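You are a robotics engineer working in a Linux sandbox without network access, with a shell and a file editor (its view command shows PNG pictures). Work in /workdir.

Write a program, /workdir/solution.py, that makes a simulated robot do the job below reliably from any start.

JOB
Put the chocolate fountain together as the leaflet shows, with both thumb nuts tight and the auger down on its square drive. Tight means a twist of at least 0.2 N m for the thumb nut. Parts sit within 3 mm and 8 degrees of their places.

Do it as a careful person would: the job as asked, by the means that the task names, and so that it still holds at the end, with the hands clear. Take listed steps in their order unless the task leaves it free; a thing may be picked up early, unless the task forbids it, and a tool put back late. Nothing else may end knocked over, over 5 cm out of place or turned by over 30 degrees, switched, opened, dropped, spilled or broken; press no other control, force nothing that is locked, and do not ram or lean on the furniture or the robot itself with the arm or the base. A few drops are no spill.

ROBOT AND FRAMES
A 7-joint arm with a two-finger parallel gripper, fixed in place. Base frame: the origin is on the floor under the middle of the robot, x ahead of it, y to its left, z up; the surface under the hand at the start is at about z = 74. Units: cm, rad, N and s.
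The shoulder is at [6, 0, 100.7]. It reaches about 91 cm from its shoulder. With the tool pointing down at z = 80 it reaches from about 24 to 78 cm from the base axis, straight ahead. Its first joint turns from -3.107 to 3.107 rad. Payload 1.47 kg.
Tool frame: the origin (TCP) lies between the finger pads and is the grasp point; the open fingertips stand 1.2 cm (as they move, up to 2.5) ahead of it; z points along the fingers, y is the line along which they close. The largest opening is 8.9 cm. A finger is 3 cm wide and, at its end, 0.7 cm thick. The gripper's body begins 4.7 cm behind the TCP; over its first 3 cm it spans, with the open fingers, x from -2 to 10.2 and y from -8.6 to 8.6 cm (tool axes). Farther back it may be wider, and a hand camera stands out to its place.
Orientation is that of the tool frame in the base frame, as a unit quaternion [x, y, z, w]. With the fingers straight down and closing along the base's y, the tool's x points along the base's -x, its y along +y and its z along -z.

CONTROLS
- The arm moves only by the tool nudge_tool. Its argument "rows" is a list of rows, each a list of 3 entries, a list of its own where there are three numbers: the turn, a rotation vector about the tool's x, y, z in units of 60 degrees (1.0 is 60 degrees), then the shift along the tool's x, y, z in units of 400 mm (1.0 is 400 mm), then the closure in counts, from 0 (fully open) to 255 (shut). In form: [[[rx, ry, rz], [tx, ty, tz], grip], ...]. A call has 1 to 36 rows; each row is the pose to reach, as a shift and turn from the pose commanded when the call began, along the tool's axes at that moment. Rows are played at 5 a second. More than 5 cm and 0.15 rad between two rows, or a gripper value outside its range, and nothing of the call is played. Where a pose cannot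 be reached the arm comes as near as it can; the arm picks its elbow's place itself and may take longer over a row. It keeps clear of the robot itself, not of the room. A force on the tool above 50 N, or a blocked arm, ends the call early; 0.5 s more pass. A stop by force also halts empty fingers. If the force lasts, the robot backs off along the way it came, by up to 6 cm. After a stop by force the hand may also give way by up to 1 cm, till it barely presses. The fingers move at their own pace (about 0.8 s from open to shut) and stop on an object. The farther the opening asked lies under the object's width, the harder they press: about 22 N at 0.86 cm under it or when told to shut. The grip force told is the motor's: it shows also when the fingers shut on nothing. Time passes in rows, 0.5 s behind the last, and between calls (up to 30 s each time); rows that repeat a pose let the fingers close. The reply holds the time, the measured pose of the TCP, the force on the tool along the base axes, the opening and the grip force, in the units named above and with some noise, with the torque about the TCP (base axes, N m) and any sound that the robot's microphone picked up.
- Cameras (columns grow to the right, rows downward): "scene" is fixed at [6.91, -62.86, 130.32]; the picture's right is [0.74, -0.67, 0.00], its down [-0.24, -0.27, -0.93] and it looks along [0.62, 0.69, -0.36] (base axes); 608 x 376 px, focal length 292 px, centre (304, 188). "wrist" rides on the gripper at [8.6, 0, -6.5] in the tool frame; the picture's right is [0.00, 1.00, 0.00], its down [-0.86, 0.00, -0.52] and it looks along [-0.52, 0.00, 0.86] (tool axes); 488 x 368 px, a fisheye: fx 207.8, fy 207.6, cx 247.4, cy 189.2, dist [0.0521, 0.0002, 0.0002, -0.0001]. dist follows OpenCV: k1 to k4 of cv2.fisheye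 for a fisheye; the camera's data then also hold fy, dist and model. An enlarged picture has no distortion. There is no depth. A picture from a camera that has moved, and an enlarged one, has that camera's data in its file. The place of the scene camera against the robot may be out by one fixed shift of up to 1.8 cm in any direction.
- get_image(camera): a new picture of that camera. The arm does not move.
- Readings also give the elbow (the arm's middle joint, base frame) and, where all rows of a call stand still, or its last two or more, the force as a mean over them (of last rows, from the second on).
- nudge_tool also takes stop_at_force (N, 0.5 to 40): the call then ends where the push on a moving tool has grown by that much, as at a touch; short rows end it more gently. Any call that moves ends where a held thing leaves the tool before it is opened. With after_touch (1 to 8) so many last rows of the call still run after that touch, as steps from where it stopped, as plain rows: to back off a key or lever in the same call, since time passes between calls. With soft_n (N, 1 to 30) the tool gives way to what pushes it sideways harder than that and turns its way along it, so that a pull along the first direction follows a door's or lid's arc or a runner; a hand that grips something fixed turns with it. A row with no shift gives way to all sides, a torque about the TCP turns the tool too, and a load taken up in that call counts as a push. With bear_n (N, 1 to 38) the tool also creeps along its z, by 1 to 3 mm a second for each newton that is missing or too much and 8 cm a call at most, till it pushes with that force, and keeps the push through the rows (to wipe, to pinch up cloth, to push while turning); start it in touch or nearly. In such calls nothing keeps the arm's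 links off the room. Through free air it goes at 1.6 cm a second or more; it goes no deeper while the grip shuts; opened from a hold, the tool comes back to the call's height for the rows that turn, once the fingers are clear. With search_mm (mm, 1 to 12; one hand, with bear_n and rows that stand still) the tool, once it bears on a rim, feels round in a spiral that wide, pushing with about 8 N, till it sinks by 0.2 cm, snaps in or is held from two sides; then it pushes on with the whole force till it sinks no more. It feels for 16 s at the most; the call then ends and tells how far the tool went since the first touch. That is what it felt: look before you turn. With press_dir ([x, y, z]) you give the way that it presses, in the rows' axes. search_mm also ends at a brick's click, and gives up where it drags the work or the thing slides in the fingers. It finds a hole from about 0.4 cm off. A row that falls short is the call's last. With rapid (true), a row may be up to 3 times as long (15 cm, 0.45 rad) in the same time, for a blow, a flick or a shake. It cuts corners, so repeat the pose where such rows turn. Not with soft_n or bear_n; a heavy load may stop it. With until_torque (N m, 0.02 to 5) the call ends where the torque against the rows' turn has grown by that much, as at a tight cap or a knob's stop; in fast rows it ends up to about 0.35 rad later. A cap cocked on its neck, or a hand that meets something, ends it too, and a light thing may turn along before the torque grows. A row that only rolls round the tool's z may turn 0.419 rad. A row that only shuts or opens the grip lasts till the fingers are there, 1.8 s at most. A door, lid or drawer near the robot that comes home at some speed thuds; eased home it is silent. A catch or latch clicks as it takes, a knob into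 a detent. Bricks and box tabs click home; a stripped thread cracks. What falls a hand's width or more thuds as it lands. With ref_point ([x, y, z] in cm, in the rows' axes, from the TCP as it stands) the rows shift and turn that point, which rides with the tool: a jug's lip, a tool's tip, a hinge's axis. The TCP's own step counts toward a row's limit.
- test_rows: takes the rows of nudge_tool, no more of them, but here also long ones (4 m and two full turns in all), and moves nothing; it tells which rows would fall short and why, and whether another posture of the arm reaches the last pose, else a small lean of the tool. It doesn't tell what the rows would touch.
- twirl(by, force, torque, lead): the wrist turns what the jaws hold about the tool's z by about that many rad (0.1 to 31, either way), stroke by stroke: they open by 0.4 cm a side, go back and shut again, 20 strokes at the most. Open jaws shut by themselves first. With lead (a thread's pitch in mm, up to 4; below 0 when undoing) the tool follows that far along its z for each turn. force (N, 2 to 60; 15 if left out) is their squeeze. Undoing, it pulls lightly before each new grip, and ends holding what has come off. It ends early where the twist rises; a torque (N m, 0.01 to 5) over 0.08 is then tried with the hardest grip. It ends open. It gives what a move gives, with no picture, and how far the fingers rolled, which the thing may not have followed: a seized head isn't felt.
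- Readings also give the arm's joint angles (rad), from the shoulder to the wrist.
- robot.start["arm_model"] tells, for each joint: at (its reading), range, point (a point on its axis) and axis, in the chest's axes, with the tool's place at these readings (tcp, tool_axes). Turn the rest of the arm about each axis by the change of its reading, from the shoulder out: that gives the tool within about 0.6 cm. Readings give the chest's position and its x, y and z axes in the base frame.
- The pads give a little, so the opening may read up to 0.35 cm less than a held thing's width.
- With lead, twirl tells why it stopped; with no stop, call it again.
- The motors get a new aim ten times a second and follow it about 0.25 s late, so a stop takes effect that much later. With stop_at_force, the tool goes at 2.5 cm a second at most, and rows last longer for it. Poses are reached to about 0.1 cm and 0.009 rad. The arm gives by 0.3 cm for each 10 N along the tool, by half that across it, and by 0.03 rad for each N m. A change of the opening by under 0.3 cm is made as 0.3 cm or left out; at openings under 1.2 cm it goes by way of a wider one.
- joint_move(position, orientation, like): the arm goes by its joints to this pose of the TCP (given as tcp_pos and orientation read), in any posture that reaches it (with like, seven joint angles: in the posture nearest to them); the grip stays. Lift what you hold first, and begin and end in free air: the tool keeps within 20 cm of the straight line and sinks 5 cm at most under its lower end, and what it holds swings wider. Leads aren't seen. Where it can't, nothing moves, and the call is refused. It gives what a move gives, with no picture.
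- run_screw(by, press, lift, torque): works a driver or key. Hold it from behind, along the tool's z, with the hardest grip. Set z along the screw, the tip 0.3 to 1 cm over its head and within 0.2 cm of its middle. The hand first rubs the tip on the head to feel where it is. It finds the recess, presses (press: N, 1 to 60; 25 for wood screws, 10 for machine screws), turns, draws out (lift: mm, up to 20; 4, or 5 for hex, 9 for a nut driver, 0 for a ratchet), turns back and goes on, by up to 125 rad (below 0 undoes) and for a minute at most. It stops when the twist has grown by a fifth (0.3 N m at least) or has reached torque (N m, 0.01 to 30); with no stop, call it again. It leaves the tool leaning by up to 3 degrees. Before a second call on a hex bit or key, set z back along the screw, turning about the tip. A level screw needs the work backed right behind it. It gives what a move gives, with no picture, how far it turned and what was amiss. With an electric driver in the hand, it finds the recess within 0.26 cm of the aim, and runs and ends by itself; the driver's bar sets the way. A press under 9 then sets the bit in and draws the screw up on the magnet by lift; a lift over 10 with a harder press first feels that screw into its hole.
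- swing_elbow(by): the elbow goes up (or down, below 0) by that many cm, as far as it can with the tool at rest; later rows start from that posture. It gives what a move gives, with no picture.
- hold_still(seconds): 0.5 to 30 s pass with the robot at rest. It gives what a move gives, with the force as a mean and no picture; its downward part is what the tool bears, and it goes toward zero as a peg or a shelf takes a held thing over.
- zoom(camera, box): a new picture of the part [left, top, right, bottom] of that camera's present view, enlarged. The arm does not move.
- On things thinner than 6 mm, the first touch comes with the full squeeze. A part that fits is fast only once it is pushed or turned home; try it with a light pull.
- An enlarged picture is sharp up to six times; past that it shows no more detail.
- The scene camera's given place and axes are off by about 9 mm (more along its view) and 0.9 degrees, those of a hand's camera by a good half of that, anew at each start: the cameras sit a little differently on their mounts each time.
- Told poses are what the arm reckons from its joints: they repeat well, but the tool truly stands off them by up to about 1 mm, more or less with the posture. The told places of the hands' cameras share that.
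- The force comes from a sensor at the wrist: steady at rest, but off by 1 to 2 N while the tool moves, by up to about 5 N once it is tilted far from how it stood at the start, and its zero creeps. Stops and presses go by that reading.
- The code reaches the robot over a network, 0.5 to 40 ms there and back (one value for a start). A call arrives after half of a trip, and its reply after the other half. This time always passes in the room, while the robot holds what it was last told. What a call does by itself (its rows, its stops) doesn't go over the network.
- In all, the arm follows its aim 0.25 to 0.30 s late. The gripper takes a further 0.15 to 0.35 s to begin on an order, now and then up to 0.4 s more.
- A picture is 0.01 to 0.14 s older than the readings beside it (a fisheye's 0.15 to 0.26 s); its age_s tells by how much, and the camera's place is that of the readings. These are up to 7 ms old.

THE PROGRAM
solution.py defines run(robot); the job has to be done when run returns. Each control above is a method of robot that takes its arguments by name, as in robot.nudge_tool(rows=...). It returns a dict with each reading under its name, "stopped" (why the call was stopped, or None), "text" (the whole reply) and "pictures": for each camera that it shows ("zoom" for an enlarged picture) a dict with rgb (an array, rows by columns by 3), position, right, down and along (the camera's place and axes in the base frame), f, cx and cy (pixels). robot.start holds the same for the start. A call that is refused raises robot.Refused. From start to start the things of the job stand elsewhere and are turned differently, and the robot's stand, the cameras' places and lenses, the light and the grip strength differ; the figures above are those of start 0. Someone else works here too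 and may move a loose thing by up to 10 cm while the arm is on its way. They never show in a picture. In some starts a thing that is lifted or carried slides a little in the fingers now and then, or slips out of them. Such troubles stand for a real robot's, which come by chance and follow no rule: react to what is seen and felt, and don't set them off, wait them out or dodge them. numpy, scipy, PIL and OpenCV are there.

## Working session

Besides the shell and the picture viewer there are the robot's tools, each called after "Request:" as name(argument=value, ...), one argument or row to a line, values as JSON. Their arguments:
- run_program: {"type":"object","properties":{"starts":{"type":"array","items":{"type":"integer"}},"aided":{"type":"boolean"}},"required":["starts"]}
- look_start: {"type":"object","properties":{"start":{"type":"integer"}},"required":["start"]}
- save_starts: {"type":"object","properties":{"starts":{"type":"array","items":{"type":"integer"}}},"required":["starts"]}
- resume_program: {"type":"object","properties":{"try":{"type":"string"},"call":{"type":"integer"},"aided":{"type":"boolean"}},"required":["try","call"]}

Start 0 reads:
clock: 0.0
tcp_pos: [40.4, 1.39, 103.25]
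orientation: [0.0, 1.0, 0.0, 0.0]
wrist_force: [0.0, 0.0, 0.0]
wrist_torque: [0.0, 0.0, 0.0]
grip_width: 8.88
gripper_force: 0.0
joint angles: [1.328, -0.899, -0.88, 2.239, -0.648, 1.576, -2.463]
elbow: [4.91, -21.17, 121.6]
chest position: [-0.0, -0.0, 100.7]
chest axes: [[1.0, -0.0005, 0.0], [0.0005, 1.0, 0.0], [0.0, 0.0, 1.0]]
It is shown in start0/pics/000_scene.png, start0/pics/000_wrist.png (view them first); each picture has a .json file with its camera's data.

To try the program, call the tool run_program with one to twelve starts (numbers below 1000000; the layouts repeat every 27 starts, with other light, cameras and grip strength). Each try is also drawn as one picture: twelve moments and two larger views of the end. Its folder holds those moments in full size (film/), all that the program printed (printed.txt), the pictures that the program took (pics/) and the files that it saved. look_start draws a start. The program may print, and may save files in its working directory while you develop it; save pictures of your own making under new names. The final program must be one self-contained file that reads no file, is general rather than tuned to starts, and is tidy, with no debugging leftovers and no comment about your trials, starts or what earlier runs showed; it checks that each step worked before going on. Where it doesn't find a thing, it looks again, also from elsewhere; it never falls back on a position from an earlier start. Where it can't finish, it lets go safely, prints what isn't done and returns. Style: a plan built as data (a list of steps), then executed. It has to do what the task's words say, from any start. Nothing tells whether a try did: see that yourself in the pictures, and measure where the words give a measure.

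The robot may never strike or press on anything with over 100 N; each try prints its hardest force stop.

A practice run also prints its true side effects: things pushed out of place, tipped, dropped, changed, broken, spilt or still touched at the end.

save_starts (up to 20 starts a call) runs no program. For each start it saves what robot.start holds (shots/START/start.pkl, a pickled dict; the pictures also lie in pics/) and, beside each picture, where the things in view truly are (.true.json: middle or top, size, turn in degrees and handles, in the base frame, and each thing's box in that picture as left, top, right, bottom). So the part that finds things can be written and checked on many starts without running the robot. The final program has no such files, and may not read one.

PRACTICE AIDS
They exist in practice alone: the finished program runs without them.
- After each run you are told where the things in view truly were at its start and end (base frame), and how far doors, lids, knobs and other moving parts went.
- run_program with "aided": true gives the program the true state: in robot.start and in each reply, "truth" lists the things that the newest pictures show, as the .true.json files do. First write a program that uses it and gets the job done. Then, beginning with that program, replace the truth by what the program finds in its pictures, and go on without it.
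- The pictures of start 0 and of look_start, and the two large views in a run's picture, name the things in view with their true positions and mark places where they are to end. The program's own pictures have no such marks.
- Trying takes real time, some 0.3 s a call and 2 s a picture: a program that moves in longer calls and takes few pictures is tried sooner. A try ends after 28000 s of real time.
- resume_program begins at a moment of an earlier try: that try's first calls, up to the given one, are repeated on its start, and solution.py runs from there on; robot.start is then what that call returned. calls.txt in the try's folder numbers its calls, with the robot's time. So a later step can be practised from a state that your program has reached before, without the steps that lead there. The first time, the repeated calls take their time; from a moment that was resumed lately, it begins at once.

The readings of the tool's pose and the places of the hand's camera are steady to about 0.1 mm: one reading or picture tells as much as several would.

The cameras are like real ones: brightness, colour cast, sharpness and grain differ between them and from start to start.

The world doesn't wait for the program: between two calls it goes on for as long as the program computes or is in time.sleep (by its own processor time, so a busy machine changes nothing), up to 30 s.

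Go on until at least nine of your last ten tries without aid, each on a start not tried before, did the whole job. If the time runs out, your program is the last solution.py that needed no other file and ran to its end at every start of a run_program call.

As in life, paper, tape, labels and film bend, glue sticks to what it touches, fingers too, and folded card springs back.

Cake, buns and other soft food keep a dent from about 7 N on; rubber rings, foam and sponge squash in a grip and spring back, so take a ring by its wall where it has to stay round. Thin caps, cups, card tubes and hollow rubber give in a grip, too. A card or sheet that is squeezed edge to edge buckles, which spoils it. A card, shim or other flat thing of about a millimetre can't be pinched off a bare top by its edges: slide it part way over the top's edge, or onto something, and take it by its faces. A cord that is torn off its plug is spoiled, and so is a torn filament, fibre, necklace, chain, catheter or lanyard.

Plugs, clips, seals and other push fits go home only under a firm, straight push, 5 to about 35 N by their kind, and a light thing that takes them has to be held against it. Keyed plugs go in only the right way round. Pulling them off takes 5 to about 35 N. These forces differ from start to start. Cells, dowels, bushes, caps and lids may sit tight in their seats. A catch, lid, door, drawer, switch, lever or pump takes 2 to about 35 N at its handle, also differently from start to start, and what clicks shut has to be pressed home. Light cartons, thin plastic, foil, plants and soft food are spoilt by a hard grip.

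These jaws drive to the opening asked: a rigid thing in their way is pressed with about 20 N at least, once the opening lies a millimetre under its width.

```bash
cd /workdir; ls -laR . | head -50; cat start0/pics/*.json; nproc; free -g; python3 -c "import cv2, numpy, scipy; print(cv2.__version__, numpy.__version__, scipy.__version__)"
```

```text
.:
total 16
drwxr-xr-x  4 agent agent 4096 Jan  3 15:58 .
drwxr-xr-x 22 root  root  4096 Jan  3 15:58 ..
drwxr-xr-x  2 agent agent 4096 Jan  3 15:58 pics
drwxr-xr-x  3 agent agent 4096 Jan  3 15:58 start0

./pics:
total 8
drwxr-xr-x 2 agent agent 4096 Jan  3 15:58 .
drwxr-xr-x 4 agent agent 4096 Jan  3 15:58 ..

./start0:
total 12
drwxr-xr-x 3 agent agent 4096 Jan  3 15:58 .
drwxr-xr-x 4 agent agent 4096 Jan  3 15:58 ..
drwxr-xr-x 2 agent agent 4096 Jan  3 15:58 pics

./start0/pics:
total 652
drwxr-xr-x 2 agent agent   4096 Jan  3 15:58 .
drwxr-xr-x 3 agent agent   4096 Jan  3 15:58 ..
-rw-r--r-- 1 agent agent    196 Jan  1  1970 000_scene.json
-rw-r--r-- 1 agent agent 391187 Jan  1  1970 000_scene.png
-rw-r--r-- 1 agent agent    268 Jan  1  1970 000_wrist.json
-rw-r--r-- 1 agent agent 254469 Jan  1  1970 000_wrist.png
{"position": [6.91, -62.86, 130.32], "right": [0.7447, -0.6674, 0.0], "down": [-0.2405, -0.2684, -0.9328], "along": [0.6225, 0.6947, -0.3604], "f": 292.1, "cx": 304.0, "cy": 188.0, "age_s": 0.063}{"position": [31.8, 1.46, 109.71], "right": [0.0003, 1.0, -0.0008], "down": [0.8559, 0.0001, 0.5173], "along": [0.5173, -0.0009, -0.8559], "f": 207.8, "cx": 247.4, "cy": 189.2, "fy": 207.6, "dist": [0.0521, 0.0002, 0.0002, -0.0001], "model": "fisheye", "age_s": 0.226}2
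               total        used        free      shared  buff/cache   available
Mem:               3           0           3           0           0           3
Swap:              0           0           0
4.12.0 2.3.5 1.16.1
```

View /workdir/start0/pics/000_scene.png

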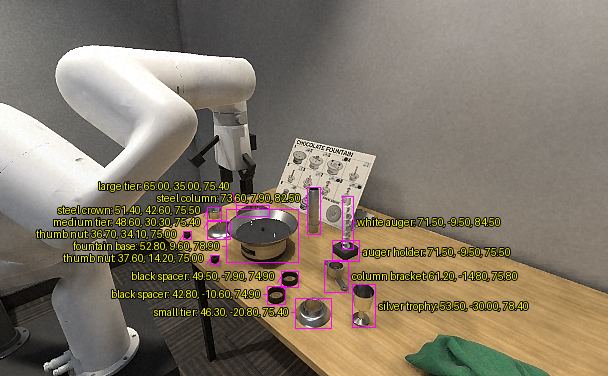

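View /workdir/start0/pics/000_wrist.png

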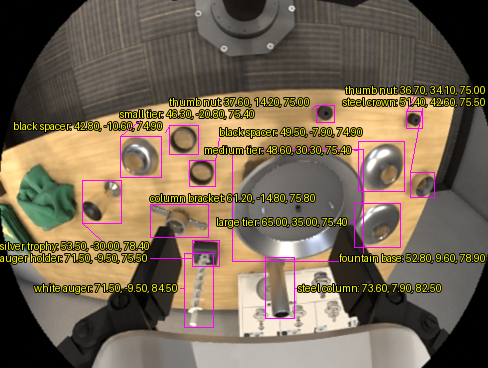

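Request:
save_starts(
  starts=[0,1,2,3,4,5,6,7,8,9,10,11,12,13,14,15,16,17,18,19],
)

```text
shots/0: start.pkl, pics/000_scene.true.json, pics/000_wrist.true.json
shots/1: start.pkl, pics/000_scene.true.json, pics/000_wrist.true.json
shots/2: start.pkl, pics/000_scene.true.json, pics/000_wrist.true.json
shots/3: start.pkl, pics/000_scene.true.json, pics/000_wrist.true.json
shots/4: start.pkl, pics/000_scene.true.json, pics/000_wrist.true.json
shots/5: start.pkl, pics/000_scene.true.json, pics/000_wrist.true.json
shots/6: start.pkl, pics/000_scene.true.json, pics/000_wrist.true.json
shots/7: start.pkl, pics/000_scene.true.json, pics/000_wrist.true.json
shots/8: start.pkl, pics/000_scene.true.json, pics/000_wrist.true.json
shots/9: start.pkl, pics/000_scene.true.json, pics/000_wrist.true.json
shots/10: start.pkl, pics/000_scene.true.json, pics/000_wrist.true.json
shots/11: start.pkl, pics/000_scene.true.json, pics/000_wrist.true.json
shots/12: start.pkl, pics/000_scene.true.json, pics/000_wrist.true.json
shots/13: start.pkl, pics/000_scene.true.json, pics/000_wrist.true.json
shots/14: start.pkl, pics/000_scene.true.json, pics/000_wrist.true.json
shots/15: start.pkl, pics/000_scene.true.json, pics/000_wrist.true.json
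shots/16: start.pkl, pics/000_scene.true.json, pics/000_wrist.true.json
shots/17: start.pkl, pics/000_scene.true.json, pics/000_wrist.true.json
shots/18: start.pkl, pics/000_scene.true.json, pics/000_wrist.true.json
shots/19: start.pkl, pics/000_scene.true.json, pics/000_wrist.true.json
```

```bash
cd /workdir; ls shots shots/0 shots/0/pics; cat shots/0/pics/*true.json; python3 -c "
import pickle
d=pickle.load(open('shots/0/start.pkl','rb'))
for k,v in d.items():
    if k!='pictures': print(k,':',v)
"
```

```text
shots:
0
1
10
11
12
13
14
15
16
17
18
19
2
3
4
5
6
7
8
9

shots/0:
pics
start.pkl

shots/0/pics:
000_scene.json
000_scene.png
000_scene.true.json
000_wrist.json
000_wrist.png
000_wrist.true.json
{"time_s": 0.0, "things": [{"name": "fountain base", "centre": [52.8, 9.6, 78.9], "size": [22.6, 22.6, 9.9], "yaw": -85.0, "tilt": 0, "foot_top_z": [74.0, 83.9], "box": [226, 209, 298, 262]}, {"name": "column bracket", "centre": [61.2, -14.8, 75.8], "size": [14.1, 4.7, 3.6], "yaw": -114.0, "tilt": 0, "foot_top_z": [74.0, 77.6], "box": [324, 260, 348, 292]}, {"name": "white auger", "centre": [71.5, -9.5, 84.5], "size": [2.7, 2.7, 19.8], "yaw": -95.0, "tilt": 0, "foot_top_z": [74.6, 94.4], "box": [342, 196, 353, 249]}, {"name": "steel column", "centre": [73.6, 7.9, 82.5], "size": [4.7, 4.5, 17.0], "yaw": -155.0, "tilt": 0, "foot_top_z": [74.0, 91.0], "box": [307, 187, 320, 234]}, {"name": "large tier", "centre": [65.0, 35.0, 75.4], "size": [14.4, 14.4, 2.8], "yaw": -79.0, "tilt": 0, "foot_top_z": [74.0, 76.8], "box": [236, 205, 269, 216]}, {"name": "black spacer", "centre": [49.5, -7.9, 74.9], "size": [4.7, 4.5, 1.8], "yaw": -74.0, "tilt": 0, "foot_top_z": [74.0, 75.8], "box": [281, 271, 298, 287]}, {"name": "medium tier", "centre": [48.6, 30.3, 75.4], "size": [11.6, 11.6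, 2.8], "yaw": -86.0, "tilt": 0, "foot_top_z": [74.0, 76.8], "box": [207, 221, 230, 239]}, {"name": "black spacer", "centre": [42.8, -10.6, 74.9], "size": [4.7, 4.5, 1.8], "yaw": -78.0, "tilt": 0, "foot_top_z": [74.0, 75.8], "box": [267, 286, 285, 304]}, {"name": "small tier", "centre": [46.3, -20.8, 75.4], "size": [8.8, 8.8, 2.8], "yaw": -69.0, "tilt": 0, "foot_top_z": [74.0, 76.8], "box": [295, 298, 331, 328]}, {"name": "steel crown", "centre": [51.4, 42.6, 75.5], "size": [5.8, 5.5, 3.0], "yaw": -74.0, "tilt": 0, "foot_top_z": [74.0, 77.0], "box": [207, 207, 221, 220]}, {"name": "thumb nut", "centre": [36.7, 34.1, 75.0], "size": [2.6, 2.6, 2.0], "yaw": -175.0, "tilt": 0, "foot_top_z": [74.0, 76.0], "box": [183, 231, 191, 239]}, {"name": "thumb nut", "centre": [37.6, 14.2, 75.0], "size": [2.6, 2.6, 2.0], "yaw": 159.0, "tilt": 0, "foot_top_z": [74.0, 76.0], "box": [210, 255, 219, 264]}, {"name": "silver trophy", "centre": [53.5, -30.0, 78.4], "size": [5.0, 4.8, 8.8], "yaw": -85.0, "tilt": 0, "foot_top_z": [74.0, 82.8], "box": [352, 284, 375, 327]}, {"name": "auger holder", "centre": [71.5, -9.5, 75.5], "size": [6.0, 6.0, 3.0], "yaw": -95.0, "tilt": 0, "foot_top_z": [74.0, 77.0], "box": [332, 240, 359, 261]}]}{"time_s": 0.0, "things": [{"name": "fountain base", "centre": [52.8, 9.6, 78.9], "size": [22.6, 22.6, 9.9], "yaw": -85.0, "tilt": 0, "foot_top_z": [74.0, 83.9], "box": [232, 149, 363, 261]}, {"name": "column bracket", "centre": [61.2, -14.8, 75.8], "size": [14.1, 4.7, 3.6], "yaw": -114.0, "tilt": 0, "foot_top_z": [74.0, 77.6], "box": [150, 204, 208, 237]}, {"name": "white auger", "centre": [71.5, -9.5, 84.5], "size": [2.7, 2.7, 19.8], "yaw": -95.0, "tilt": 0, "foot_top_z": [74.6, 94.4], "box": [184, 253, 213, 327]}, {"name": "steel column", "centre": [73.6, 7.9, 82.5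], "size": [4.7, 4.5, 17.0], "yaw": -155.0, "tilt": 0, "foot_top_z": [74.0, 91.0], "box": [265, 257, 294, 318]}, {"name": "large tier", "centre": [65.0, 35.0, 75.4], "size": [14.4, 14.4, 2.8], "yaw": -79.0, "tilt": 0, "foot_top_z": [74.0, 76.8], "box": [354, 203, 400, 247]}, {"name": "black spacer", "centre": [49.5, -7.9, 74.9], "size": [4.7, 4.5, 1.8], "yaw": -74.0, "tilt": 0, "foot_top_z": [74.0, 75.8], "box": [189, 160, 215, 186]}, {"name": "medium tier", "centre": [48.6, 30.3, 75.4], "size": [11.6, 11.6, 2.8], "yaw": -86.0, "tilt": 0, "foot_top_z": [74.0, 76.8], "box": [358, 141, 404, 191]}, {"name": "black spacer", "centre": [42.8, -10.6, 74.9], "size": [4.7, 4.5, 1.8], "yaw": -78.0, "tilt": 0, "foot_top_z": [74.0, 75.8], "box": [169, 125, 198, 154]}, {"name": "small tier", "centre": [46.3, -20.8, 75.4], "size": [8.8, 8.8, 2.8], "yaw": -69.0, "tilt": 0, "foot_top_z": [74.0, 76.8], "box": [120, 136, 161, 177]}, {"name": "steel crown", "centre": [51.4, 42.6, 75.5], "size": [5.8, 5.5, 3.0], "yaw": -74.0, "tilt": 0, "foot_top_z": [74.0, 77.0], "box": [410, 172, 434, 197]}, {"name": "thumb nut", "centre": [36.7, 34.1, 75.0], "size": [2.6, 2.6, 2.0], "yaw": -175.0, "tilt": 0, "foot_top_z": [74.0, 76.0], "box": [406, 111, 422, 128]}, {"name": "thumb nut", "centre": [37.6, 14.2, 75.0], "size": [2.6, 2.6, 2.0], "yaw": 159.0, "tilt": 0, "foot_top_z": [74.0, 76.0], "box": [316, 105, 334, 122]}, {"name": "silver trophy", "centre": [53.5, -30.0, 78.4], "size": [5.0, 4.8, 8.8], "yaw": -85.0, "tilt": 0, "foot_top_z": [74.0, 82.8], "box": [82, 180, 121, 223]}, {"name": "auger holder", "centre": [71.5, -9.5, 75.5], "size": [6.0, 6.0, 3.0], "yaw": -95.0, "tilt": 0, "foot_top_z": [74.0, 77.0], "box": [192, 240, 219, 266]}]}stopped : None
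text : clock: 0.0
tcp_pos: [40.4, 1.39, 103.25]
orientation: [0.0, 1.0, 0.0, 0.0]
wrist_force: [0.0, 0.0, 0.0]
wrist_torque: [0.0, 0.0, 0.0]
grip_width: 8.88
gripper_force: 0.0
joint angles: [1.328, -0.899, -0.88, 2.239, -0.648, 1.576, -2.463]
elbow: [4.91, -21.17, 121.6]
chest position: [-0.0, -0.0, 100.7]
chest axes: [[1.0, -0.0005, 0.0], [0.0005, 1.0, 0.0], [0.0, 0.0, 1.0]]
clock : 0.0
tcp_pos : [40.4, 1.39, 103.25]
orientation : [0.0, 1.0, 0.0, 0.0]
wrist_force : [0.0, 0.0, 0.0]
wrist_torque : [0.0, 0.0, 0.0]
grip_width : 8.88
gripper_force : 0.0
joint angles : [1.328, -0.899, -0.88, 2.239, -0.648, 1.576, -2.463]
elbow : [4.91, -21.17, 121.6]
chest position : [-0.0, -0.0, 100.7]
chest axes : [[1.0, -0.0005, 0.0], [0.0005, 1.0, 0.0], [0.0, 0.0, 1.0]]
arm_model : {'at': [1.32802, -0.89867, -0.87947, 2.23926, -0.64734, 1.5769, -2.46266], 'range': [[-3.05433, 3.05433], [-2.02458, 2.05949], [-3.05433, 3.05433], [-0.05236, 3.15905], [-3.05433, 3.05433], [-1.65806, 3.10669], [-3.05433, 3.05433]], 'point': [[6.0, 0.0, 0.0], [6.0, 0.0, 0.0], [0.49, -22.25, 18.24], [4.91, -21.2, 20.86], [34.48, -3.36, 27.24], [34.48, -3.36, 27.24], [40.39, 1.41, 17.53]], 'axis': [[0.0, 0.0, 1.0], [-0.9707, 0.2404, 0.0], [-0.1881, -0.7595, 0.6227], [-0.5035, 0.6189, 0.6028], [0.7784, 0.6278, 0.0056], [-0.6278, 0.7784, -0.0002], [-0.0002, -0.0005, -1.0]], 'slides': [False, False, False, False, False, False, False], 'tcp': [40.39, 1.4, 2.55], 'tool_axes': [[-1.0, 0.0003, 0.0002], [0.0003, 1.0, -0.0005], [-0.0002, -0.0005, -1.0]]}
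```

```bash
cd /workdir; python3 -c "
import json
for s in range(20):
    d={}
    a=json.load(open(f'shots/{s}/pics/000_scene.true.json'))['things']; b=json.load(open(f'shots/{s}/pics/000_wrist.true.json'))['things']
    seen=set()
    print('START',s, json.load(open(f'shots/{s}/pics/000_scene.json'))['position'], len(a), len(b))
    for t in a+b:
        k=(t['name'],tuple(t['centre']))
        if k in seen: continue
        seen.add(k)
        if s<5 or t['name'] not in ('thumb nut','black spacer','small tier','medium tier','large tier','steel crown','auger holder','white auger','steel column','column bracket'): print('  ',t['name'],t['centre'],t['size'],t['yaw'],t['tilt'])
"
python3 -c "
from PIL import Image
for nm in ['scene','wrist']:
  for g in range(2):
    ims=[Image.open(f'/workdir/shots/{s}/pics/000_{nm}.png') for s in range(g*9+1,g*9+10)]
    w,h=ims[0].size
    M=Image.new('RGB',(3*w,3*h))
    for i,im in enumerate(ims): M.paste(im,((i%3)*w,(i//3)*h))
    M.save(f'/workdir/pics/m_{nm}{g}.png')
"
```

```text
START 0 [6.91, -62.86, 130.32] 14 14
   fountain base [52.8, 9.6, 78.9] [22.6, 22.6, 9.9] -85.0 0
   column bracket [61.2, -14.8, 75.8] [14.1, 4.7, 3.6] -114.0 0
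   white auger [71.5, -9.5, 84.5] [2.7, 2.7, 19.8] -95.0 0
   steel column [73.6, 7.9, 82.5] [4.7, 4.5, 17.0] -155.0 0
   large tier [65.0, 35.0, 75.4] [14.4, 14.4, 2.8] -79.0 0
   black spacer [49.5, -7.9, 74.9] [4.7, 4.5, 1.8] -74.0 0
   medium tier [48.6, 30.3, 75.4] [11.6, 11.6, 2.8] -86.0 0
   black spacer [42.8, -10.6, 74.9] [4.7, 4.5, 1.8] -78.0 0
   small tier [46.3, -20.8, 75.4] [8.8, 8.8, 2.8] -69.0 0
   steel crown [51.4, 42.6, 75.5] [5.8, 5.5, 3.0] -74.0 0
   thumb nut [36.7, 34.1, 75.0] [2.6, 2.6, 2.0] -175.0 0
   thumb nut [37.6, 14.2, 75.0] [2.6, 2.6, 2.0] 159.0 0
   silver trophy [53.5, -30.0, 78.4] [5.0, 4.8, 8.8] -85.0 0
   auger holder [71.5, -9.5, 75.5] [6.0, 6.0, 3.0] -95.0 0
START 1 [6.56, -62.54, 130.53] 12 12
   fountain base [63.4, 13.1, 78.9] [22.6, 22.6, 9.9] 96.0 0
   column bracket [59.7, -7.9, 75.8] [14.1, 4.7, 3.6] -82.0 0
   white auger [67.8, -9.3, 84.5] [2.7, 2.7, 19.8] -85.0 0
   steel column [71.4, -24.7, 82.5] [4.7, 4.5, 17.0] -152.0 0
   large tier [63.7, 39.1, 75.4] [14.4, 14.4, 2.8] -88.0 0
   black spacer [50.0, -5.7, 74.9] [4.7, 4.5, 1.8] -132.0 0
   medium tier [42.3, 12.5, 75.4] [11.6, 11.6, 2.8] 59.0 0
   black spacer [42.6, -3.1, 74.9] [4.7, 4.5, 1.8] 94.0 0
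   small tier [43.2, -22.1, 75.4] [8.8, 8.8, 2.8] -40.0 0
   steel crown [51.1, 42.7, 75.5] [5.8, 5.5, 3.0] -96.0 0
   thumb nut [44.6, 38.0, 75.0] [2.6, 2.6, 2.0] -98.0 0
   thumb nut [50.2, 27.6, 75.0] [2.6, 2.6, 2.0] 10.0 0
START 2 [6.64, 63.4, 145.48] 13 13
   fountain base [67.1, 1.7, 78.9] [22.6, 22.6, 9.9] 88.0 0
   column bracket [70.2, -23.8, 75.8] [14.1, 4.7, 3.6] -85.0 0
   white auger [79.3, -17.8, 84.5] [2.7, 2.7, 19.8] -100.0 0
   steel column [85.2, -8.3, 82.5] [4.7, 4.5, 17.0] -46.0 0
   large tier [71.2, 24.0, 75.4] [14.4, 14.4, 2.8] -87.0 0
   black spacer [59.4, -16.1, 74.9] [4.7, 4.5, 1.8] -110.0 0
   medium tier [55.1, 23.0, 75.4] [11.6, 11.6, 2.8] -91.0 0
   black spacer [50.5, -6.4, 74.9] [4.7, 4.5, 1.8] -12.0 0
   small tier [56.1, -26.4, 75.4] [8.8, 8.8, 2.8] -77.0 0
   steel crown [65.2, 35.7, 75.5] [5.8, 5.5, 3.0] -86.0 0
   thumb nut [46.7, 36.2, 75.0] [2.6, 2.6, 2.0] -110.0 0
   thumb nut [51.4, 1.7, 75.0] [2.6, 2.6, 2.0] 67.0 0
   silver trophy [59.6, -37.4, 78.4] [5.0, 4.8, 8.8] -89.0 0
START 3 [24.76, -49.56, 130.13] 13 13
   fountain base [64.2, -0.1, 78.9] [22.6, 22.6, 9.9] -87.0 0
   column bracket [70.8, -37.7, 75.8] [14.1, 4.7, 3.6] 75.0 0
   white auger [82.9, -15.0, 84.5] [2.7, 2.7, 19.8] -89.0 0
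   steel column [63.9, -16.4, 82.5] [4.7, 4.5, 17.0] 175.0 0
   large tier [71.0, 21.3, 75.4] [14.4, 14.4, 2.8] -91.0 0
   black spacer [61.4, -31.4, 74.9] [4.7, 4.5, 1.8] 11.0 0
   medium tier [49.4, 23.5, 75.4] [11.6, 11.6, 2.8] -177.0 0
   black spacer [54.0, -16.2, 74.9] [4.7, 4.5, 1.8] -88.0 0
   small tier [51.0, -25.7, 75.4] [8.8, 8.8, 2.8] -92.0 0
   steel crown [60.5, 31.3, 75.5] [5.8, 5.5, 3.0] -84.0 0
   thumb nut [51.3, 36.7, 75.0] [2.6, 2.6, 2.0] -4.0 0
   thumb nut [76.5, 31.7, 75.0] [2.6, 2.6, 2.0] 124.0 0
   silver trophy [59.2, -40.2, 78.4] [5.0, 4.8, 8.8] -91.0 0
START 4 [40.3, 47.83, 145.37] 14 14
   fountain base [52.6, -2.7, 78.9] [22.6, 22.6, 9.9] 70.0 0
   column bracket [60.1, -29.6, 75.8] [14.1, 4.7, 3.6] -87.0 0
   white auger [72.0, -16.4, 84.5] [2.7, 2.7, 19.8] -69.0 0
   steel column [73.5, -38.3, 82.5] [4.7, 4.5, 17.0] 71.0 0
   large tier [71.0, 19.7, 75.4] [14.4, 14.4, 2.8] 4.0 0
   black spacer [48.5, -25.2, 74.9] [4.7, 4.5, 1.8] -28.0 0
   medium tier [73.9, -2.8, 75.4] [11.6, 11.6, 2.8] 176.0 0
   black spacer [60.8, -45.7, 74.9] [4.7, 4.5, 1.8] -134.0 0
   small tier [42.7, -35.9, 75.4] [8.8, 8.8, 2.8] 144.0 0
   steel crown [56.5, 21.5, 75.5] [5.8, 5.5, 3.0] 178.0 0
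   thumb nut [51.6, 32.3, 75.0] [2.6, 2.6, 2.0] -125.0 0
   thumb nut [48.6, 24.2, 75.0] [2.6, 2.6, 2.0] 63.0 0
   silver trophy [52.5, -44.8, 78.4] [5.0, 4.8, 8.8] -97.0 0
   auger holder [72.0, -16.4, 75.5] [6.0, 6.0, 3.0] -69.0 0
START 5 [22.57, -48.05, 145.21] 12 12
   fountain base [52.6, 5.7, 78.9] [22.6, 22.6, 9.9] 88.0 0
START 6 [6.9, -48.47, 145.65] 12 12
   fountain base [64.2, 12.2, 78.9] [22.6, 22.6, 9.9] 91.0 0
START 7 [39.54, 48.9, 144.58] 14 14
   fountain base [51.9, 15.4, 78.9] [22.6, 22.6, 9.9] -83.0 0
   silver trophy [53.9, -24.2, 78.4] [5.0, 4.8, 8.8] -83.0 0
START 8 [41.3, -48.32, 145.2] 13 13
   fountain base [49.8, 18.4, 78.9] [22.6, 22.6, 9.9] -84.0 0
START 9 [23.91, -63.3, 129.82] 13 13
   fountain base [61.6, 8.2, 78.9] [22.6, 22.6, 9.9] 91.0 0
   silver trophy [51.0, -30.3, 78.4] [5.0, 4.8, 8.8] -89.0 0
START 10 [24.07, -48.57, 129.65] 12 12
   fountain base [45.2, -1.9, 78.9] [22.6, 22.6, 9.9] -96.0 0
START 11 [39.5, 48.68, 144.7] 12 12
   fountain base [53.4, 13.2, 78.9] [22.6, 22.6, 9.9] -89.0 0
START 12 [40.18, 48.81, 144.59] 14 14
   fountain base [37.6, 22.6, 78.9] [22.6, 22.6, 9.9] -84.0 0
   silver trophy [37.9, -16.4, 78.4] [5.0, 4.8, 8.8] -86.0 0
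START 13 [21.38, 48.51, 144.91] 14 14
   fountain base [46.4, 2.5, 78.9] [22.6, 22.6, 9.9] 80.0 0
   silver trophy [46.6, -37.3, 78.4] [5.0, 4.8, 8.8] -89.0 0
START 14 [40.57, 63.28, 144.95] 13 13
   fountain base [49.2, 9.9, 78.9] [22.6, 22.6, 9.9] -88.0 0
START 15 [24.1, -63.57, 145.68] 12 12
   fountain base [53.1, 17.8, 78.9] [22.6, 22.6, 9.9] -89.0 0
START 16 [7.68, 49.29, 130.19] 12 12
   fountain base [59.2, 6.9, 78.9] [22.6, 22.6, 9.9] -2.0 0
START 17 [22.06, -62.25, 130.04] 12 12
   fountain base [43.9, 1.6, 78.9] [22.6, 22.6, 9.9] -90.0 0
START 18 [39.74, 48.11, 145.02] 14 14
   fountain base [57.5, 4.0, 78.9] [22.6, 22.6, 9.9] -79.0 0
   silver trophy [59.5, -35.1, 78.4] [5.0, 4.8, 8.8] -86.0 0
START 19 [6.91, -48.56, 129.59] 12 12
   fountain base [46.9, -6.7, 78.9] [22.6, 22.6, 9.9] -11.0 0
```

View /workdir/pics/m_scene0.png

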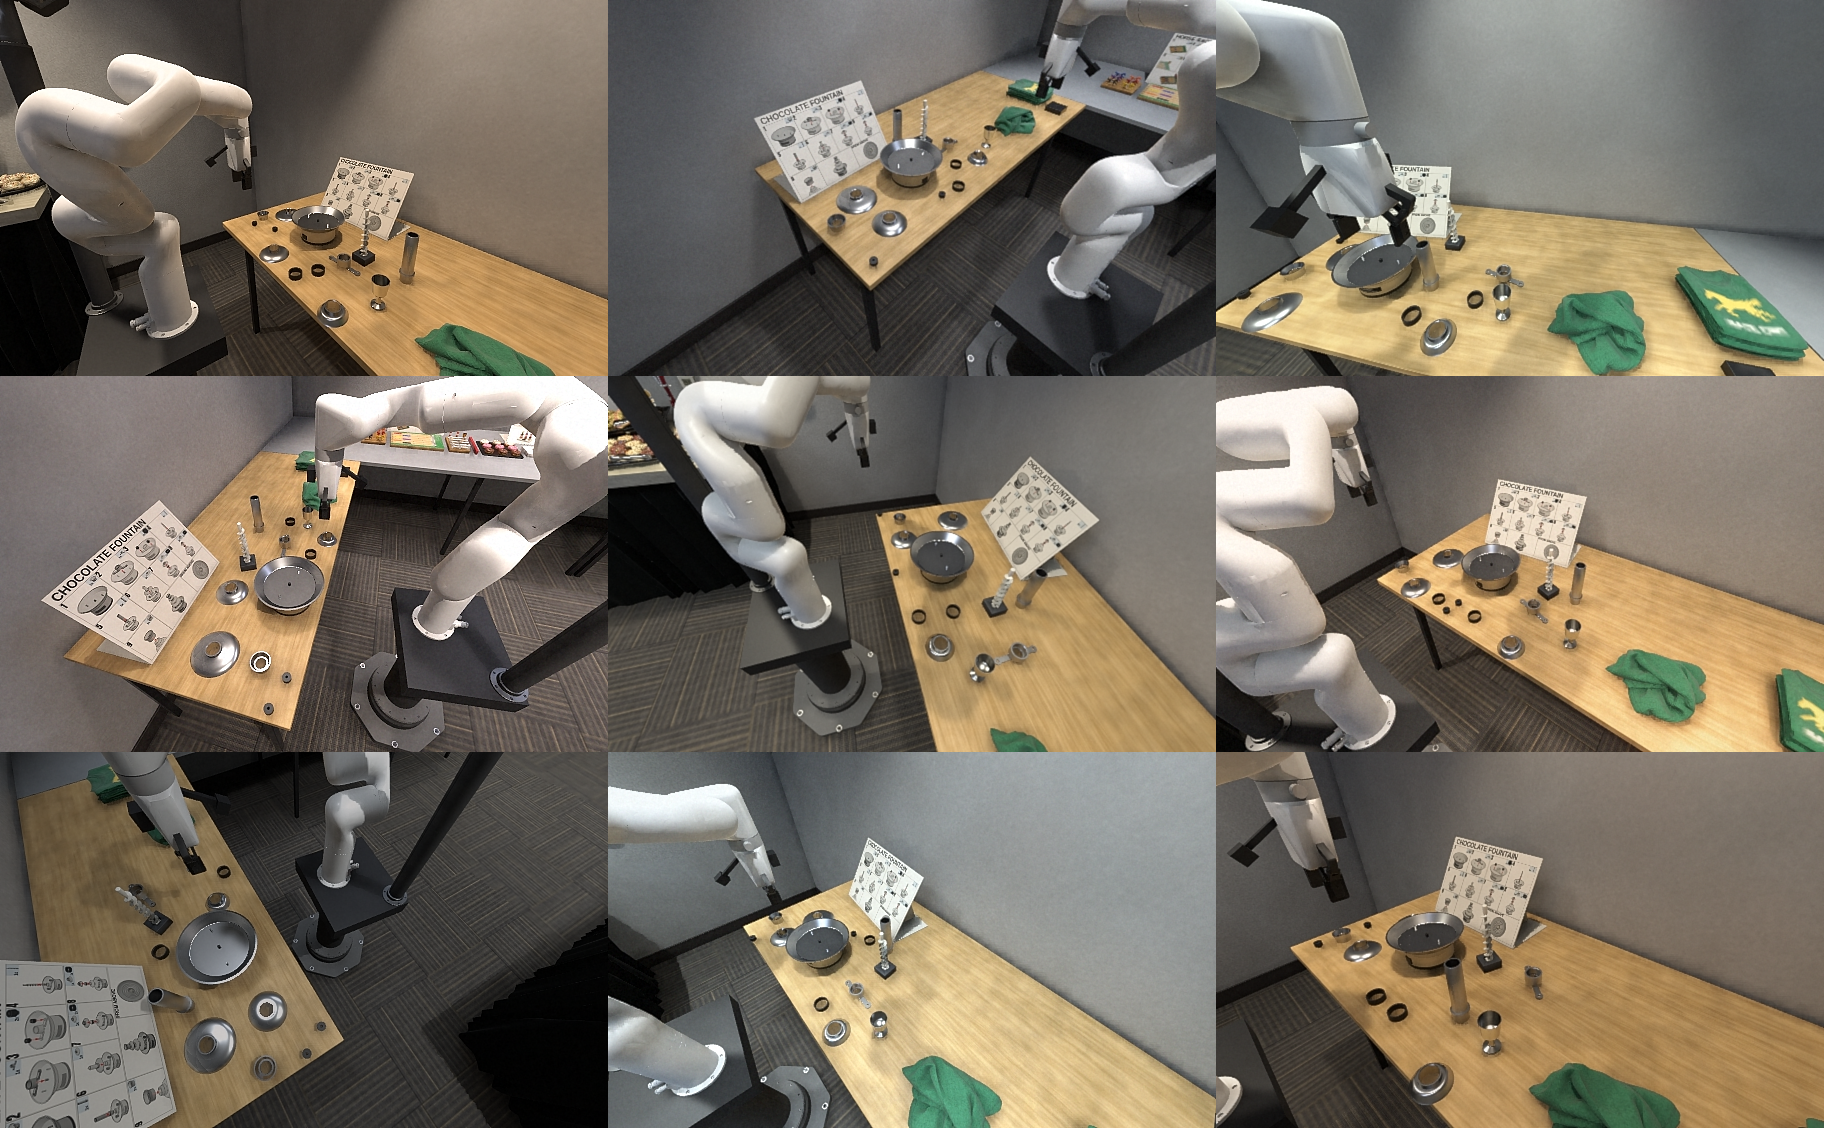

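View /workdir/pics/m_wrist0.png

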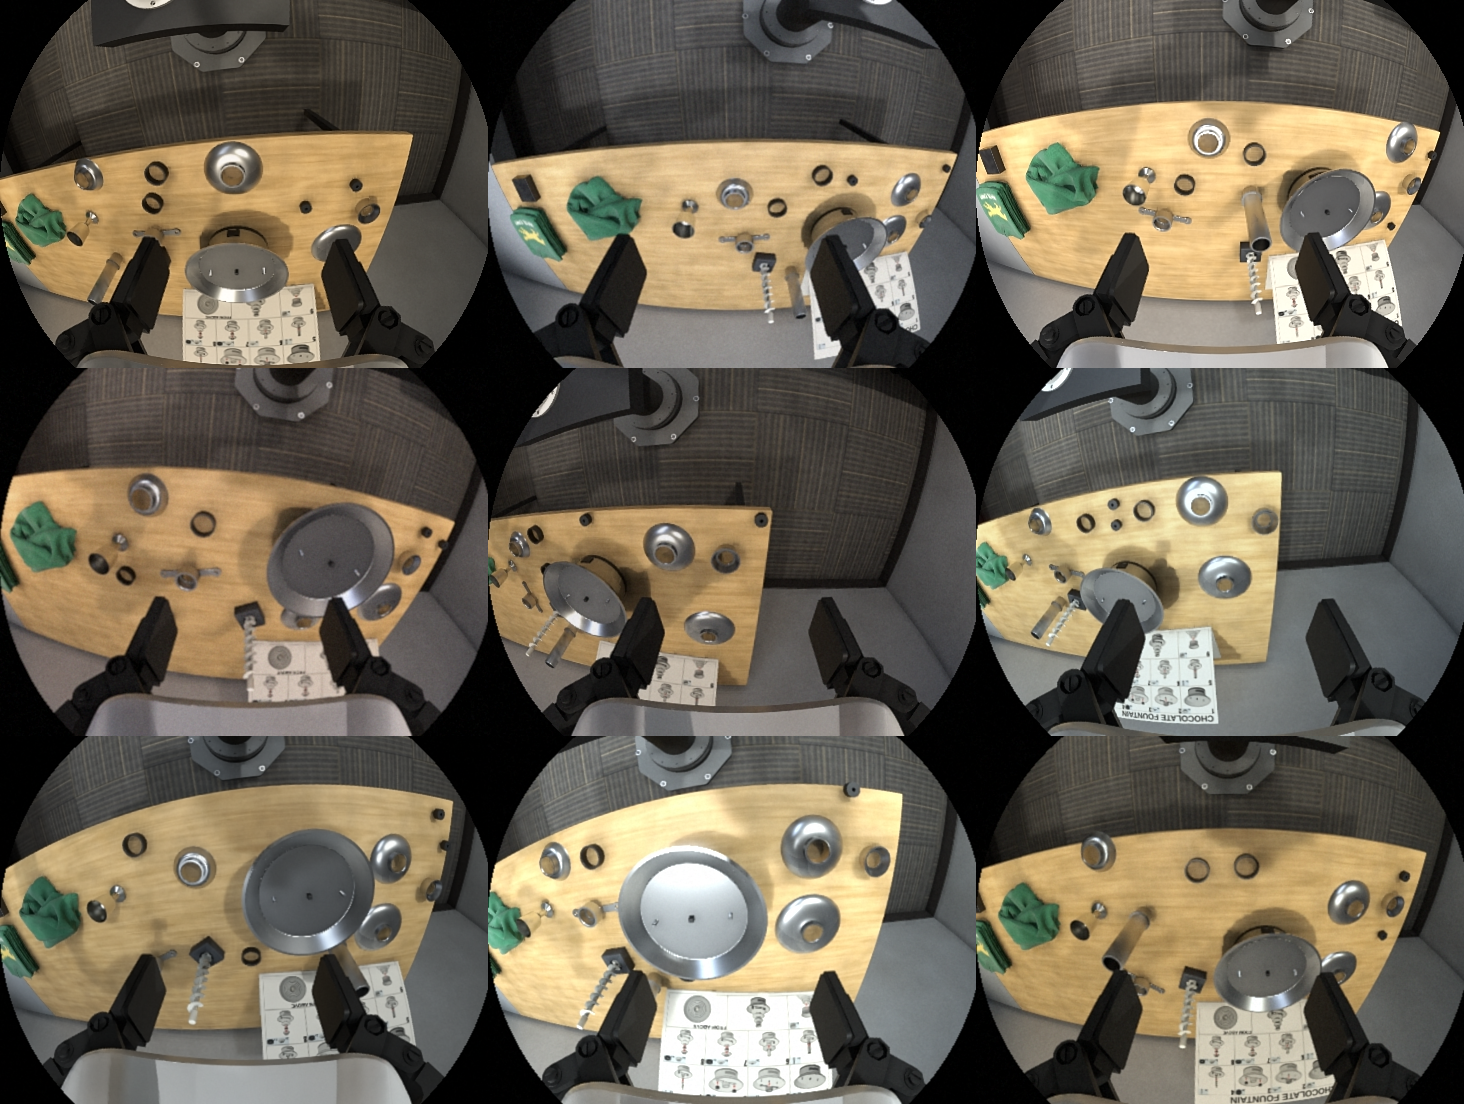

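```bash
cd /workdir; python3 -c "
import pickle, json, numpy as np
from scipy.spatial.transform import Rotation as R
np.set_printoptions(precision=3, suppress=True, linewidth=200)
for s in range(20):
    d=pickle.load(open(f'shots/{s}/start.pkl','rb'))
    w=d['pictures']['wrist']
    Rt=R.from_quat(d['orientation']).as_matrix()
    print(s,d['tcp_pos'],d['orientation'],d['chest position'],d['arm_model']['point'][0],d['joint angles'],'cam',Rt.T@(np.array(w['position'])-d['tcp_pos']),Rt.T@np.array(w['along']),w['f'],w['cx'],w['cy'],w['rgb'].shape, d['pictures']['scene']['f'])
print({k:v for k,v in w.items() if k!='rgb'})
print()
for s in range(20):
    a=json.load(open(f'shots/{s}/pics/000_scene.true.json'))['things']; b=json.load(open(f'shots/{s}/pics/000_wrist.true.json'))['things']
    seen={}
    for t in a+b: seen[(t['name'],tuple(t['centre']))]=t
    print(s,' | '.join(f\"{k[0].split()[-1] if 'tier' not in k[0] else k[0].split()[0]} {k[1][0]:.0f},{k[1][1]:.0f} r{np.hypot(k[1][0]-6,k[1][1]):.0f}\" for k in seen))
"

```

```text
0 [40.4, 1.39, 103.25] [0.0, 1.0, 0.0, 0.0] [-0.0, -0.0, 100.7] [6.0, 0.0, 0.0] [1.328, -0.899, -0.88, 2.239, -0.648, 1.576, -2.463] cam [ 8.6   0.07 -6.46] [-0.517 -0.001  0.856] 207.8 247.4 189.2 (368, 488, 3) 292.1
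1 [33.34, 15.18, 104.16] [0.0, 1.0, 0.0, 0.0] [-0.01, -0.01, 100.7] [6.0, 0.0, 0.0] [1.096, -0.648, -0.44, 2.337, -0.264, 1.41, -2.36] cam [ 8.6   0.07 -6.49] [-0.519 -0.001  0.855] 207.8 247.4 189.2 (368, 488, 3) 247.3
2 [37.8, -26.73, 109.65] [0.001, 1.0, 0.0, 0.0] [0.01, 0.0, 100.69] [6.0, 0.0, 0.0] [-0.634, -0.211, -0.058, 1.894, -0.012, 1.459, 2.454] cam [ 8.58   0.063 -6.46 ] [-0.517  0.001  0.856] 207.8 247.4 189.2 (368, 488, 3) 289.3
3 [47.18, -22.88, 108.71] [-0.001, 1.0, 0.001, 0.001] [-0.01, -0.01, 100.71] [6.0, 0.0, 0.0] [-0.51, -0.024, 0.003, 1.724, 0.002, 1.44, 2.632] cam [ 8.567  0.08  -6.487] [-0.516 -0.003  0.856] 207.8 247.4 189.2 (368, 488, 3) 201.6
4 [43.1, -16.87, 103.3] [0.0, 1.0, 0.0, 0.0] [0.02, 0.02, 100.69] [6.0, 0.0, 0.0] [-0.745, -0.251, 0.284, 2.103, 0.073, 1.281, 2.651] cam [ 8.6   0.07 -6.46] [-0.519  0.002  0.855] 207.8 247.4 189.2 (368, 488, 3) 253.2
5 [32.85, 39.74, 104.22] [0.0, 1.0, 0.0, 0.0] [0.01, -0.01, 100.69] [6.0, 0.0, 0.0] [0.96, 0.002, 0.017, 1.824, 0.0, 1.318, -2.164] cam [ 8.59  0.08 -6.46] [-0.516  0.001  0.856] 207.8 247.4 189.2 (368, 488, 3) 240.8
6 [37.68, 37.9, 112.15] [0.001, 1.0, 0.002, -0.001] [-0.0, -0.01, 100.68] [6.0, 0.0, 0.0] [0.857, 0.073, 0.016, 1.511, 0.003, 1.555, -2.267] cam [ 8.573  0.039 -6.483] [-0.518  0.     0.855] 207.8 247.4 189.2 (368, 488, 3) 270.4
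7 [46.74, 4.21, 106.29] [0.001, 1.0, 0.0, 0.0] [-0.0, -0.0, 100.7] [6.0, 0.0, 0.0] [1.506, -0.648, -1.042, 1.979, -0.55, 1.532, -2.55] cam [ 8.74   0.073 -6.39 ] [-0.518 -0.     0.856] 207.8 247.4 189.2 (368, 488, 3) 232.2
8 [43.01, 24.89, 103.13] [0.0, 1.0, 0.0, 0.0] [-0.01, -0.01, 100.71] [6.0, 0.0, 0.0] [0.588, -0.11, 0.003, 1.977, 0.0, 1.276, -2.548] cam [ 8.59  0.07 -6.49] [-0.515 -0.001  0.857] 207.8 247.4 189.2 (368, 488, 3) 229.5
9 [39.17, -1.16, 107.64] [0.0, 1.0, 0.0, 0.0] [-0.01, -0.0, 100.7] [6.0, 0.0, 0.0] [1.421, -1.038, -0.82, 2.126, -0.705, 1.805, -2.412] cam [ 8.61  0.07 -6.49] [-0.516 -0.001  0.856] 207.8 247.4 189.2 (368, 488, 3) 290.4
10 [46.36, 24.96, 112.3] [0.0, 1.0, 0.0, 0.0] [0.0, -0.02, 100.7] [6.0, 0.0, 0.0] [0.511, 0.007, 0.042, 1.585, 0.0, 1.55, -2.587] cam [ 8.58  0.07 -6.49] [-0.517 -0.001  0.856] 207.8 247.4 189.2 (368, 488, 3) 263.7
11 [38.68, 7.65, 107.8] [0.0, 1.0, 0.0, 0.0] [0.0, -0.01, 100.71] [6.0, 0.0, 0.0] [1.468, -0.843, -0.789, 2.136, -0.56, 1.66, -2.318] cam [ 8.57  0.08 -6.48] [-0.517  0.     0.856] 207.8 247.4 189.2 (368, 488, 3) 240.3
12 [35.66, 8.35, 109.31] [0.0, 1.0, 0.0, -0.001] [-0.01, 0.0, 100.69] [6.0, 0.0, 0.0] [1.084, -0.705, -0.532, 2.182, -0.335, 1.593, -2.485] cam [ 8.593  0.1   -6.473] [-0.518  0.     0.855] 207.8 247.4 189.2 (368, 488, 3) 252.4
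13 [40.8, -13.78, 110.42] [0.001, 1.0, 0.0, 0.0] [0.01, 0.01, 100.7] [6.0, 0.0, 0.0] [-0.627, -0.351, 0.199, 1.991, 0.068, 1.496, 2.698] cam [ 8.58   0.053 -6.46 ] [-0.518 -0.001  0.856] 207.8 247.4 189.2 (368, 488, 3) 229.8
14 [44.58, 9.69, 106.77] [-0.001, 1.0, -0.001, 0.0] [0.0, -0.0, 100.68] [6.0, 0.0, 0.0] [1.557, -0.623, -0.974, 2.005, -0.504, 1.527, -2.436] cam [ 8.58   0.054 -6.46 ] [-0.518 -0.001  0.855] 207.8 247.4 189.2 (368, 488, 3) 256.8
15 [42.08, 32.85, 104.4] [0.0, 1.0, 0.0, 0.0] [0.01, -0.0, 100.73] [6.0, 0.0, 0.0] [0.705, 0.03, 0.033, 1.785, -0.002, 1.326, -2.403] cam [ 8.56  0.07 -6.5 ] [-0.517  0.002  0.856] 207.8 247.4 189.2 (368, 488, 3) 307.5
16 [44.0, 30.26, 102.8] [0.001, 1.0, 0.0, -0.002] [0.01, -0.01, 100.71] [6.0, 0.0, 0.0] [0.632, 0.026, 0.04, 1.834, 0.0, 1.285, -2.468] cam [ 8.684  0.063 -5.955] [-0.517  0.     0.856] 207.8 247.4 189.2 (368, 488, 3) 283.4
17 [32.64, 40.97, 110.71] [0.0, 1.0, 0.0, 0.001] [0.0, 0.01, 100.69] [6.0, 0.0, 0.0] [0.981, 0.045, 0.016, 1.585, -0.003, 1.51, -2.147] cam [ 8.587  0.04  -6.477] [-0.517  0.001  0.856] 207.8 247.4 189.2 (368, 488, 3) 268.9
18 [43.19, -31.46, 106.37] [-0.001, 1.0, -0.001, 0.001] [0.02, 0.01, 100.7] [6.0, 0.0, 0.0] [-0.656, 0.024, -0.047, 1.735, 0.002, 1.381, 2.436] cam [ 8.577  0.074 -6.487] [-0.515  0.     0.857] 207.8 247.4 189.2 (368, 488, 3) 237.5
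19 [37.77, 10.41, 111.28] [-0.001, 1.0, 0.001, 0.001] [-0.01, 0.01, 100.69] [6.0, 0.0, 0.0] [1.19, -0.618, -0.592, 2.056, -0.328, 1.613, -2.47] cam [ 8.597  0.08  -6.477] [-0.518 -0.001  0.856] 207.8 247.4 189.2 (368, 488, 3) 225.4
{'position': array([ 29.16,  10.46, 117.74]), 'right': array([-0.002,  1.   ,  0.001]), 'down': array([0.855, 0.001, 0.519]), 'along': array([ 0.519,  0.002, -0.855]), 'f': 207.8, 'cx': 247.4, 'cy': 189.2, 'fy': 207.6, 'dist': array([ 0.052,  0.   ,  0.   , -0.   ]), 'model': 'fisheye', 'age_s': 0.19}

0 base 53,10 r48 | bracket 61,-15 r57 | auger 72,-10 r66 | column 74,8 r68 | large 65,35 r69 | spacer 50,-8 r44 | medium 49,30 r52 | spacer 43,-11 r38 | small 46,-21 r45 | crown 51,43 r62 | nut 37,34 r46 | nut 38,14 r35 | trophy 54,-30 r56 | holder 72,-10 r66
1 base 63,13 r59 | bracket 60,-8 r54 | auger 68,-9 r62 | column 71,-25 r70 | large 64,39 r70 | spacer 50,-6 r44 | medium 42,12 r38 | spacer 43,-3 r37 | small 43,-22 r43 | crown 51,43 r62 | nut 45,38 r54 | nut 50,28 r52
2 base 67,2 r61 | bracket 70,-24 r68 | auger 79,-18 r75 | column 85,-8 r80 | large 71,24 r69 | spacer 59,-16 r56 | medium 55,23 r54 | spacer 50,-6 r45 | small 56,-26 r57 | crown 65,36 r69 | nut 47,36 r54 | nut 51,2 r45 | trophy 60,-37 r65
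3 base 64,-0 r58 | bracket 71,-38 r75 | auger 83,-15 r78 | column 64,-16 r60 | large 71,21 r68 | spacer 61,-31 r64 | medium 49,24 r49 | spacer 54,-16 r51 | small 51,-26 r52 | crown 60,31 r63 | nut 51,37 r58 | nut 76,32 r77 | trophy 59,-40 r67
4 base 53,-3 r47 | bracket 60,-30 r62 | auger 72,-16 r68 | column 74,-38 r78 | large 71,20 r68 | spacer 48,-25 r49 | medium 74,-3 r68 | spacer 61,-46 r71 | small 43,-36 r51 | crown 56,22 r55 | nut 52,32 r56 | nut 49,24 r49 | trophy 52,-45 r65 | holder 72,-16 r68
5 base 53,6 r47 | bracket 62,-31 r65 | auger 64,-15 r60 | column 74,-16 r70 | large 70,32 r71 | spacer 50,-13 r46 | medium 44,26 r46 | spacer 39,-12 r35 | small 42,-23 r43 | crown 46,38 r55 | nut 38,44 r54 | nut 36,8 r31
6 base 64,12 r59 | bracket 61,-11 r56 | auger 71,-10 r66 | column 74,-20 r71 | large 63,38 r68 | spacer 43,20 r42 | medium 42,33 r49 | spacer 46,3 r40 | small 44,-14 r41 | crown 46,47 r61 | nut 46,12 r42 | nut 41,13 r38
7 base 52,15 r48 | bracket 73,-19 r70 | auger 69,-4 r63 | column 67,26 r66 | large 64,38 r69 | spacer 71,6 r65 | medium 46,36 r54 | spacer 44,-17 r41 | small 49,-5 r44 | crown 51,50 r67 | nut 40,51 r61 | nut 33,47 r54 | holder 69,-4 r63 | trophy 54,-24 r54
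8 base 50,18 r48 | bracket 52,-5 r46 | auger 65,-3 r59 | column 71,5 r65 | large 56,40 r64 | spacer 40,-2 r34 | medium 40,38 r51 | spacer 68,14 r64 | small 40,-13 r37 | crown 41,50 r61 | nut 29,44 r50 | nut 64,21 r62 | holder 65,-3 r59
9 base 62,8 r56 | bracket 73,-24 r71 | auger 70,-9 r65 | column 52,-19 r50 | large 70,31 r70 | spacer 42,-6 r37 | medium 49,28 r51 | spacer 41,3 r35 | small 37,-27 r42 | crown 47,40 r57 | nut 40,41 r53 | nut 56,41 r65 | trophy 51,-30 r54
10 base 45,-2 r39 | bracket 61,-30 r62 | auger 58,-19 r55 | column 61,-11 r56 | large 55,20 r53 | spacer 47,-19 r45 | medium 39,22 r39 | spacer 64,-38 r70 | small 44,-31 r49 | crown 49,33 r55 | nut 58,33 r62 | nut 41,33 r48
11 base 53,13 r49 | bracket 62,-17 r58 | auger 74,-4 r68 | column 74,-22 r71 | large 62,36 r67 | spacer 70,8 r65 | medium 45,38 r54 | spacer 51,-9 r46 | small 44,-18 r42 | crown 58,48 r71 | nut 42,51 r63 | nut 47,28 r50
12 base 38,23 r39 | bracket 51,-10 r46 | auger 55,5 r50 | column 65,4 r59 | large 52,48 r66 | spacer 54,24 r54 | medium 24,44 r48 | spacer 44,6 r38 | small 24,-3 r18 | crown 37,56 r64 | nut 38,50 r59 | nut 28,57 r61 | holder 55,5 r50 | trophy 38,-16 r36
13 base 46,2 r40 | bracket 50,-23 r50 | auger 60,-16 r57 | column 66,-29 r67 | large 57,28 r58 | spacer 65,-3 r59 | medium 38,27 r42 | spacer 66,11 r62 | small 40,-19 r39 | crown 42,38 r53 | nut 35,37 r47 | nut 54,40 r63 | holder 60,-16 r57 | trophy 47,-37 r55
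14 base 49,10 r44 | bracket 51,-13 r47 | auger 69,-1 r63 | column 62,-22 r60 | large 58,30 r60 | spacer 62,-14 r58 | medium 39,30 r44 | spacer 34,4 r28 | small 39,-14 r36 | crown 59,44 r69 | nut 40,43 r55 | nut 52,42 r62 | holder 69,-1 r63
15 base 53,18 r50 | bracket 66,-8 r60 | auger 71,12 r66 | column 65,-22 r63 | large 64,49 r76 | spacer 56,-3 r50 | medium 48,39 r57 | spacer 47,-4 r41 | small 49,-19 r47 | crown 48,54 r68 | nut 71,31 r72 | nut 39,52 r62
16 base 59,7 r54 | bracket 64,-20 r62 | auger 77,-9 r71 | column 73,-22 r71 | large 69,27 r68 | spacer 50,-10 r45 | medium 51,29 r53 | spacer 43,2 r37 | small 50,-22 r50 | crown 62,41 r69 | nut 47,43 r59 | nut 72,39 r76
17 base 44,2 r38 | bracket 44,-20 r43 | auger 56,-17 r53 | column 74,-18 r71 | large 48,23 r48 | spacer 57,-28 r58 | medium 33,24 r36 | spacer 27,-7 r22 | small 30,-24 r34 | crown 57,36 r63 | nut 26,33 r39 | nut 34,36 r46
18 base 58,4 r52 | bracket 78,-2 r72 | auger 70,-15 r66 | column 77,-24 r75 | large 70,35 r72 | spacer 64,-21 r61 | medium 47,24 r48 | spacer 51,-16 r48 | small 48,-36 r56 | crown 57,34 r61 | nut 59,27 r59 | nut 50,34 r56 | trophy 60,-35 r64 | holder 70,-15 r66
19 base 47,-7 r41 | bracket 48,-30 r51 | auger 66,-18 r63 | column 61,-42 r69 | large 63,14 r58 | spacer 71,-7 r65 | medium 43,15 r39 | spacer 41,-25 r43 | small 34,-41 r50 | crown 55,29 r57 | nut 42,26 r44 | nut 45,32 r51
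```

Request:
look_start(
  start=2,
)

```text
clock: 0.0
tcp_pos: [37.8, -26.73, 109.65]
orientation: [0.001, 1.0, 0.0, 0.0]
wrist_force: [0.0, 0.0, 0.0]
wrist_torque: [0.0, 0.0, 0.0]
grip_width: 8.87
gripper_force: 0.0
joint angles: [-0.634, -0.211, -0.058, 1.894, -0.012, 1.459, 2.454]
elbow: [4.99, 0.3, 130.41]
chest position: [0.01, 0.0, 100.69]
chest axes: [[1.0, -0.0004, 0.0], [0.0004, 1.0, 0.0], [0.0, 0.0, 1.0]]
pictures: runs/002_start2/pics/000_scene.png, runs/002_start2/pics/000_wrist.png
```

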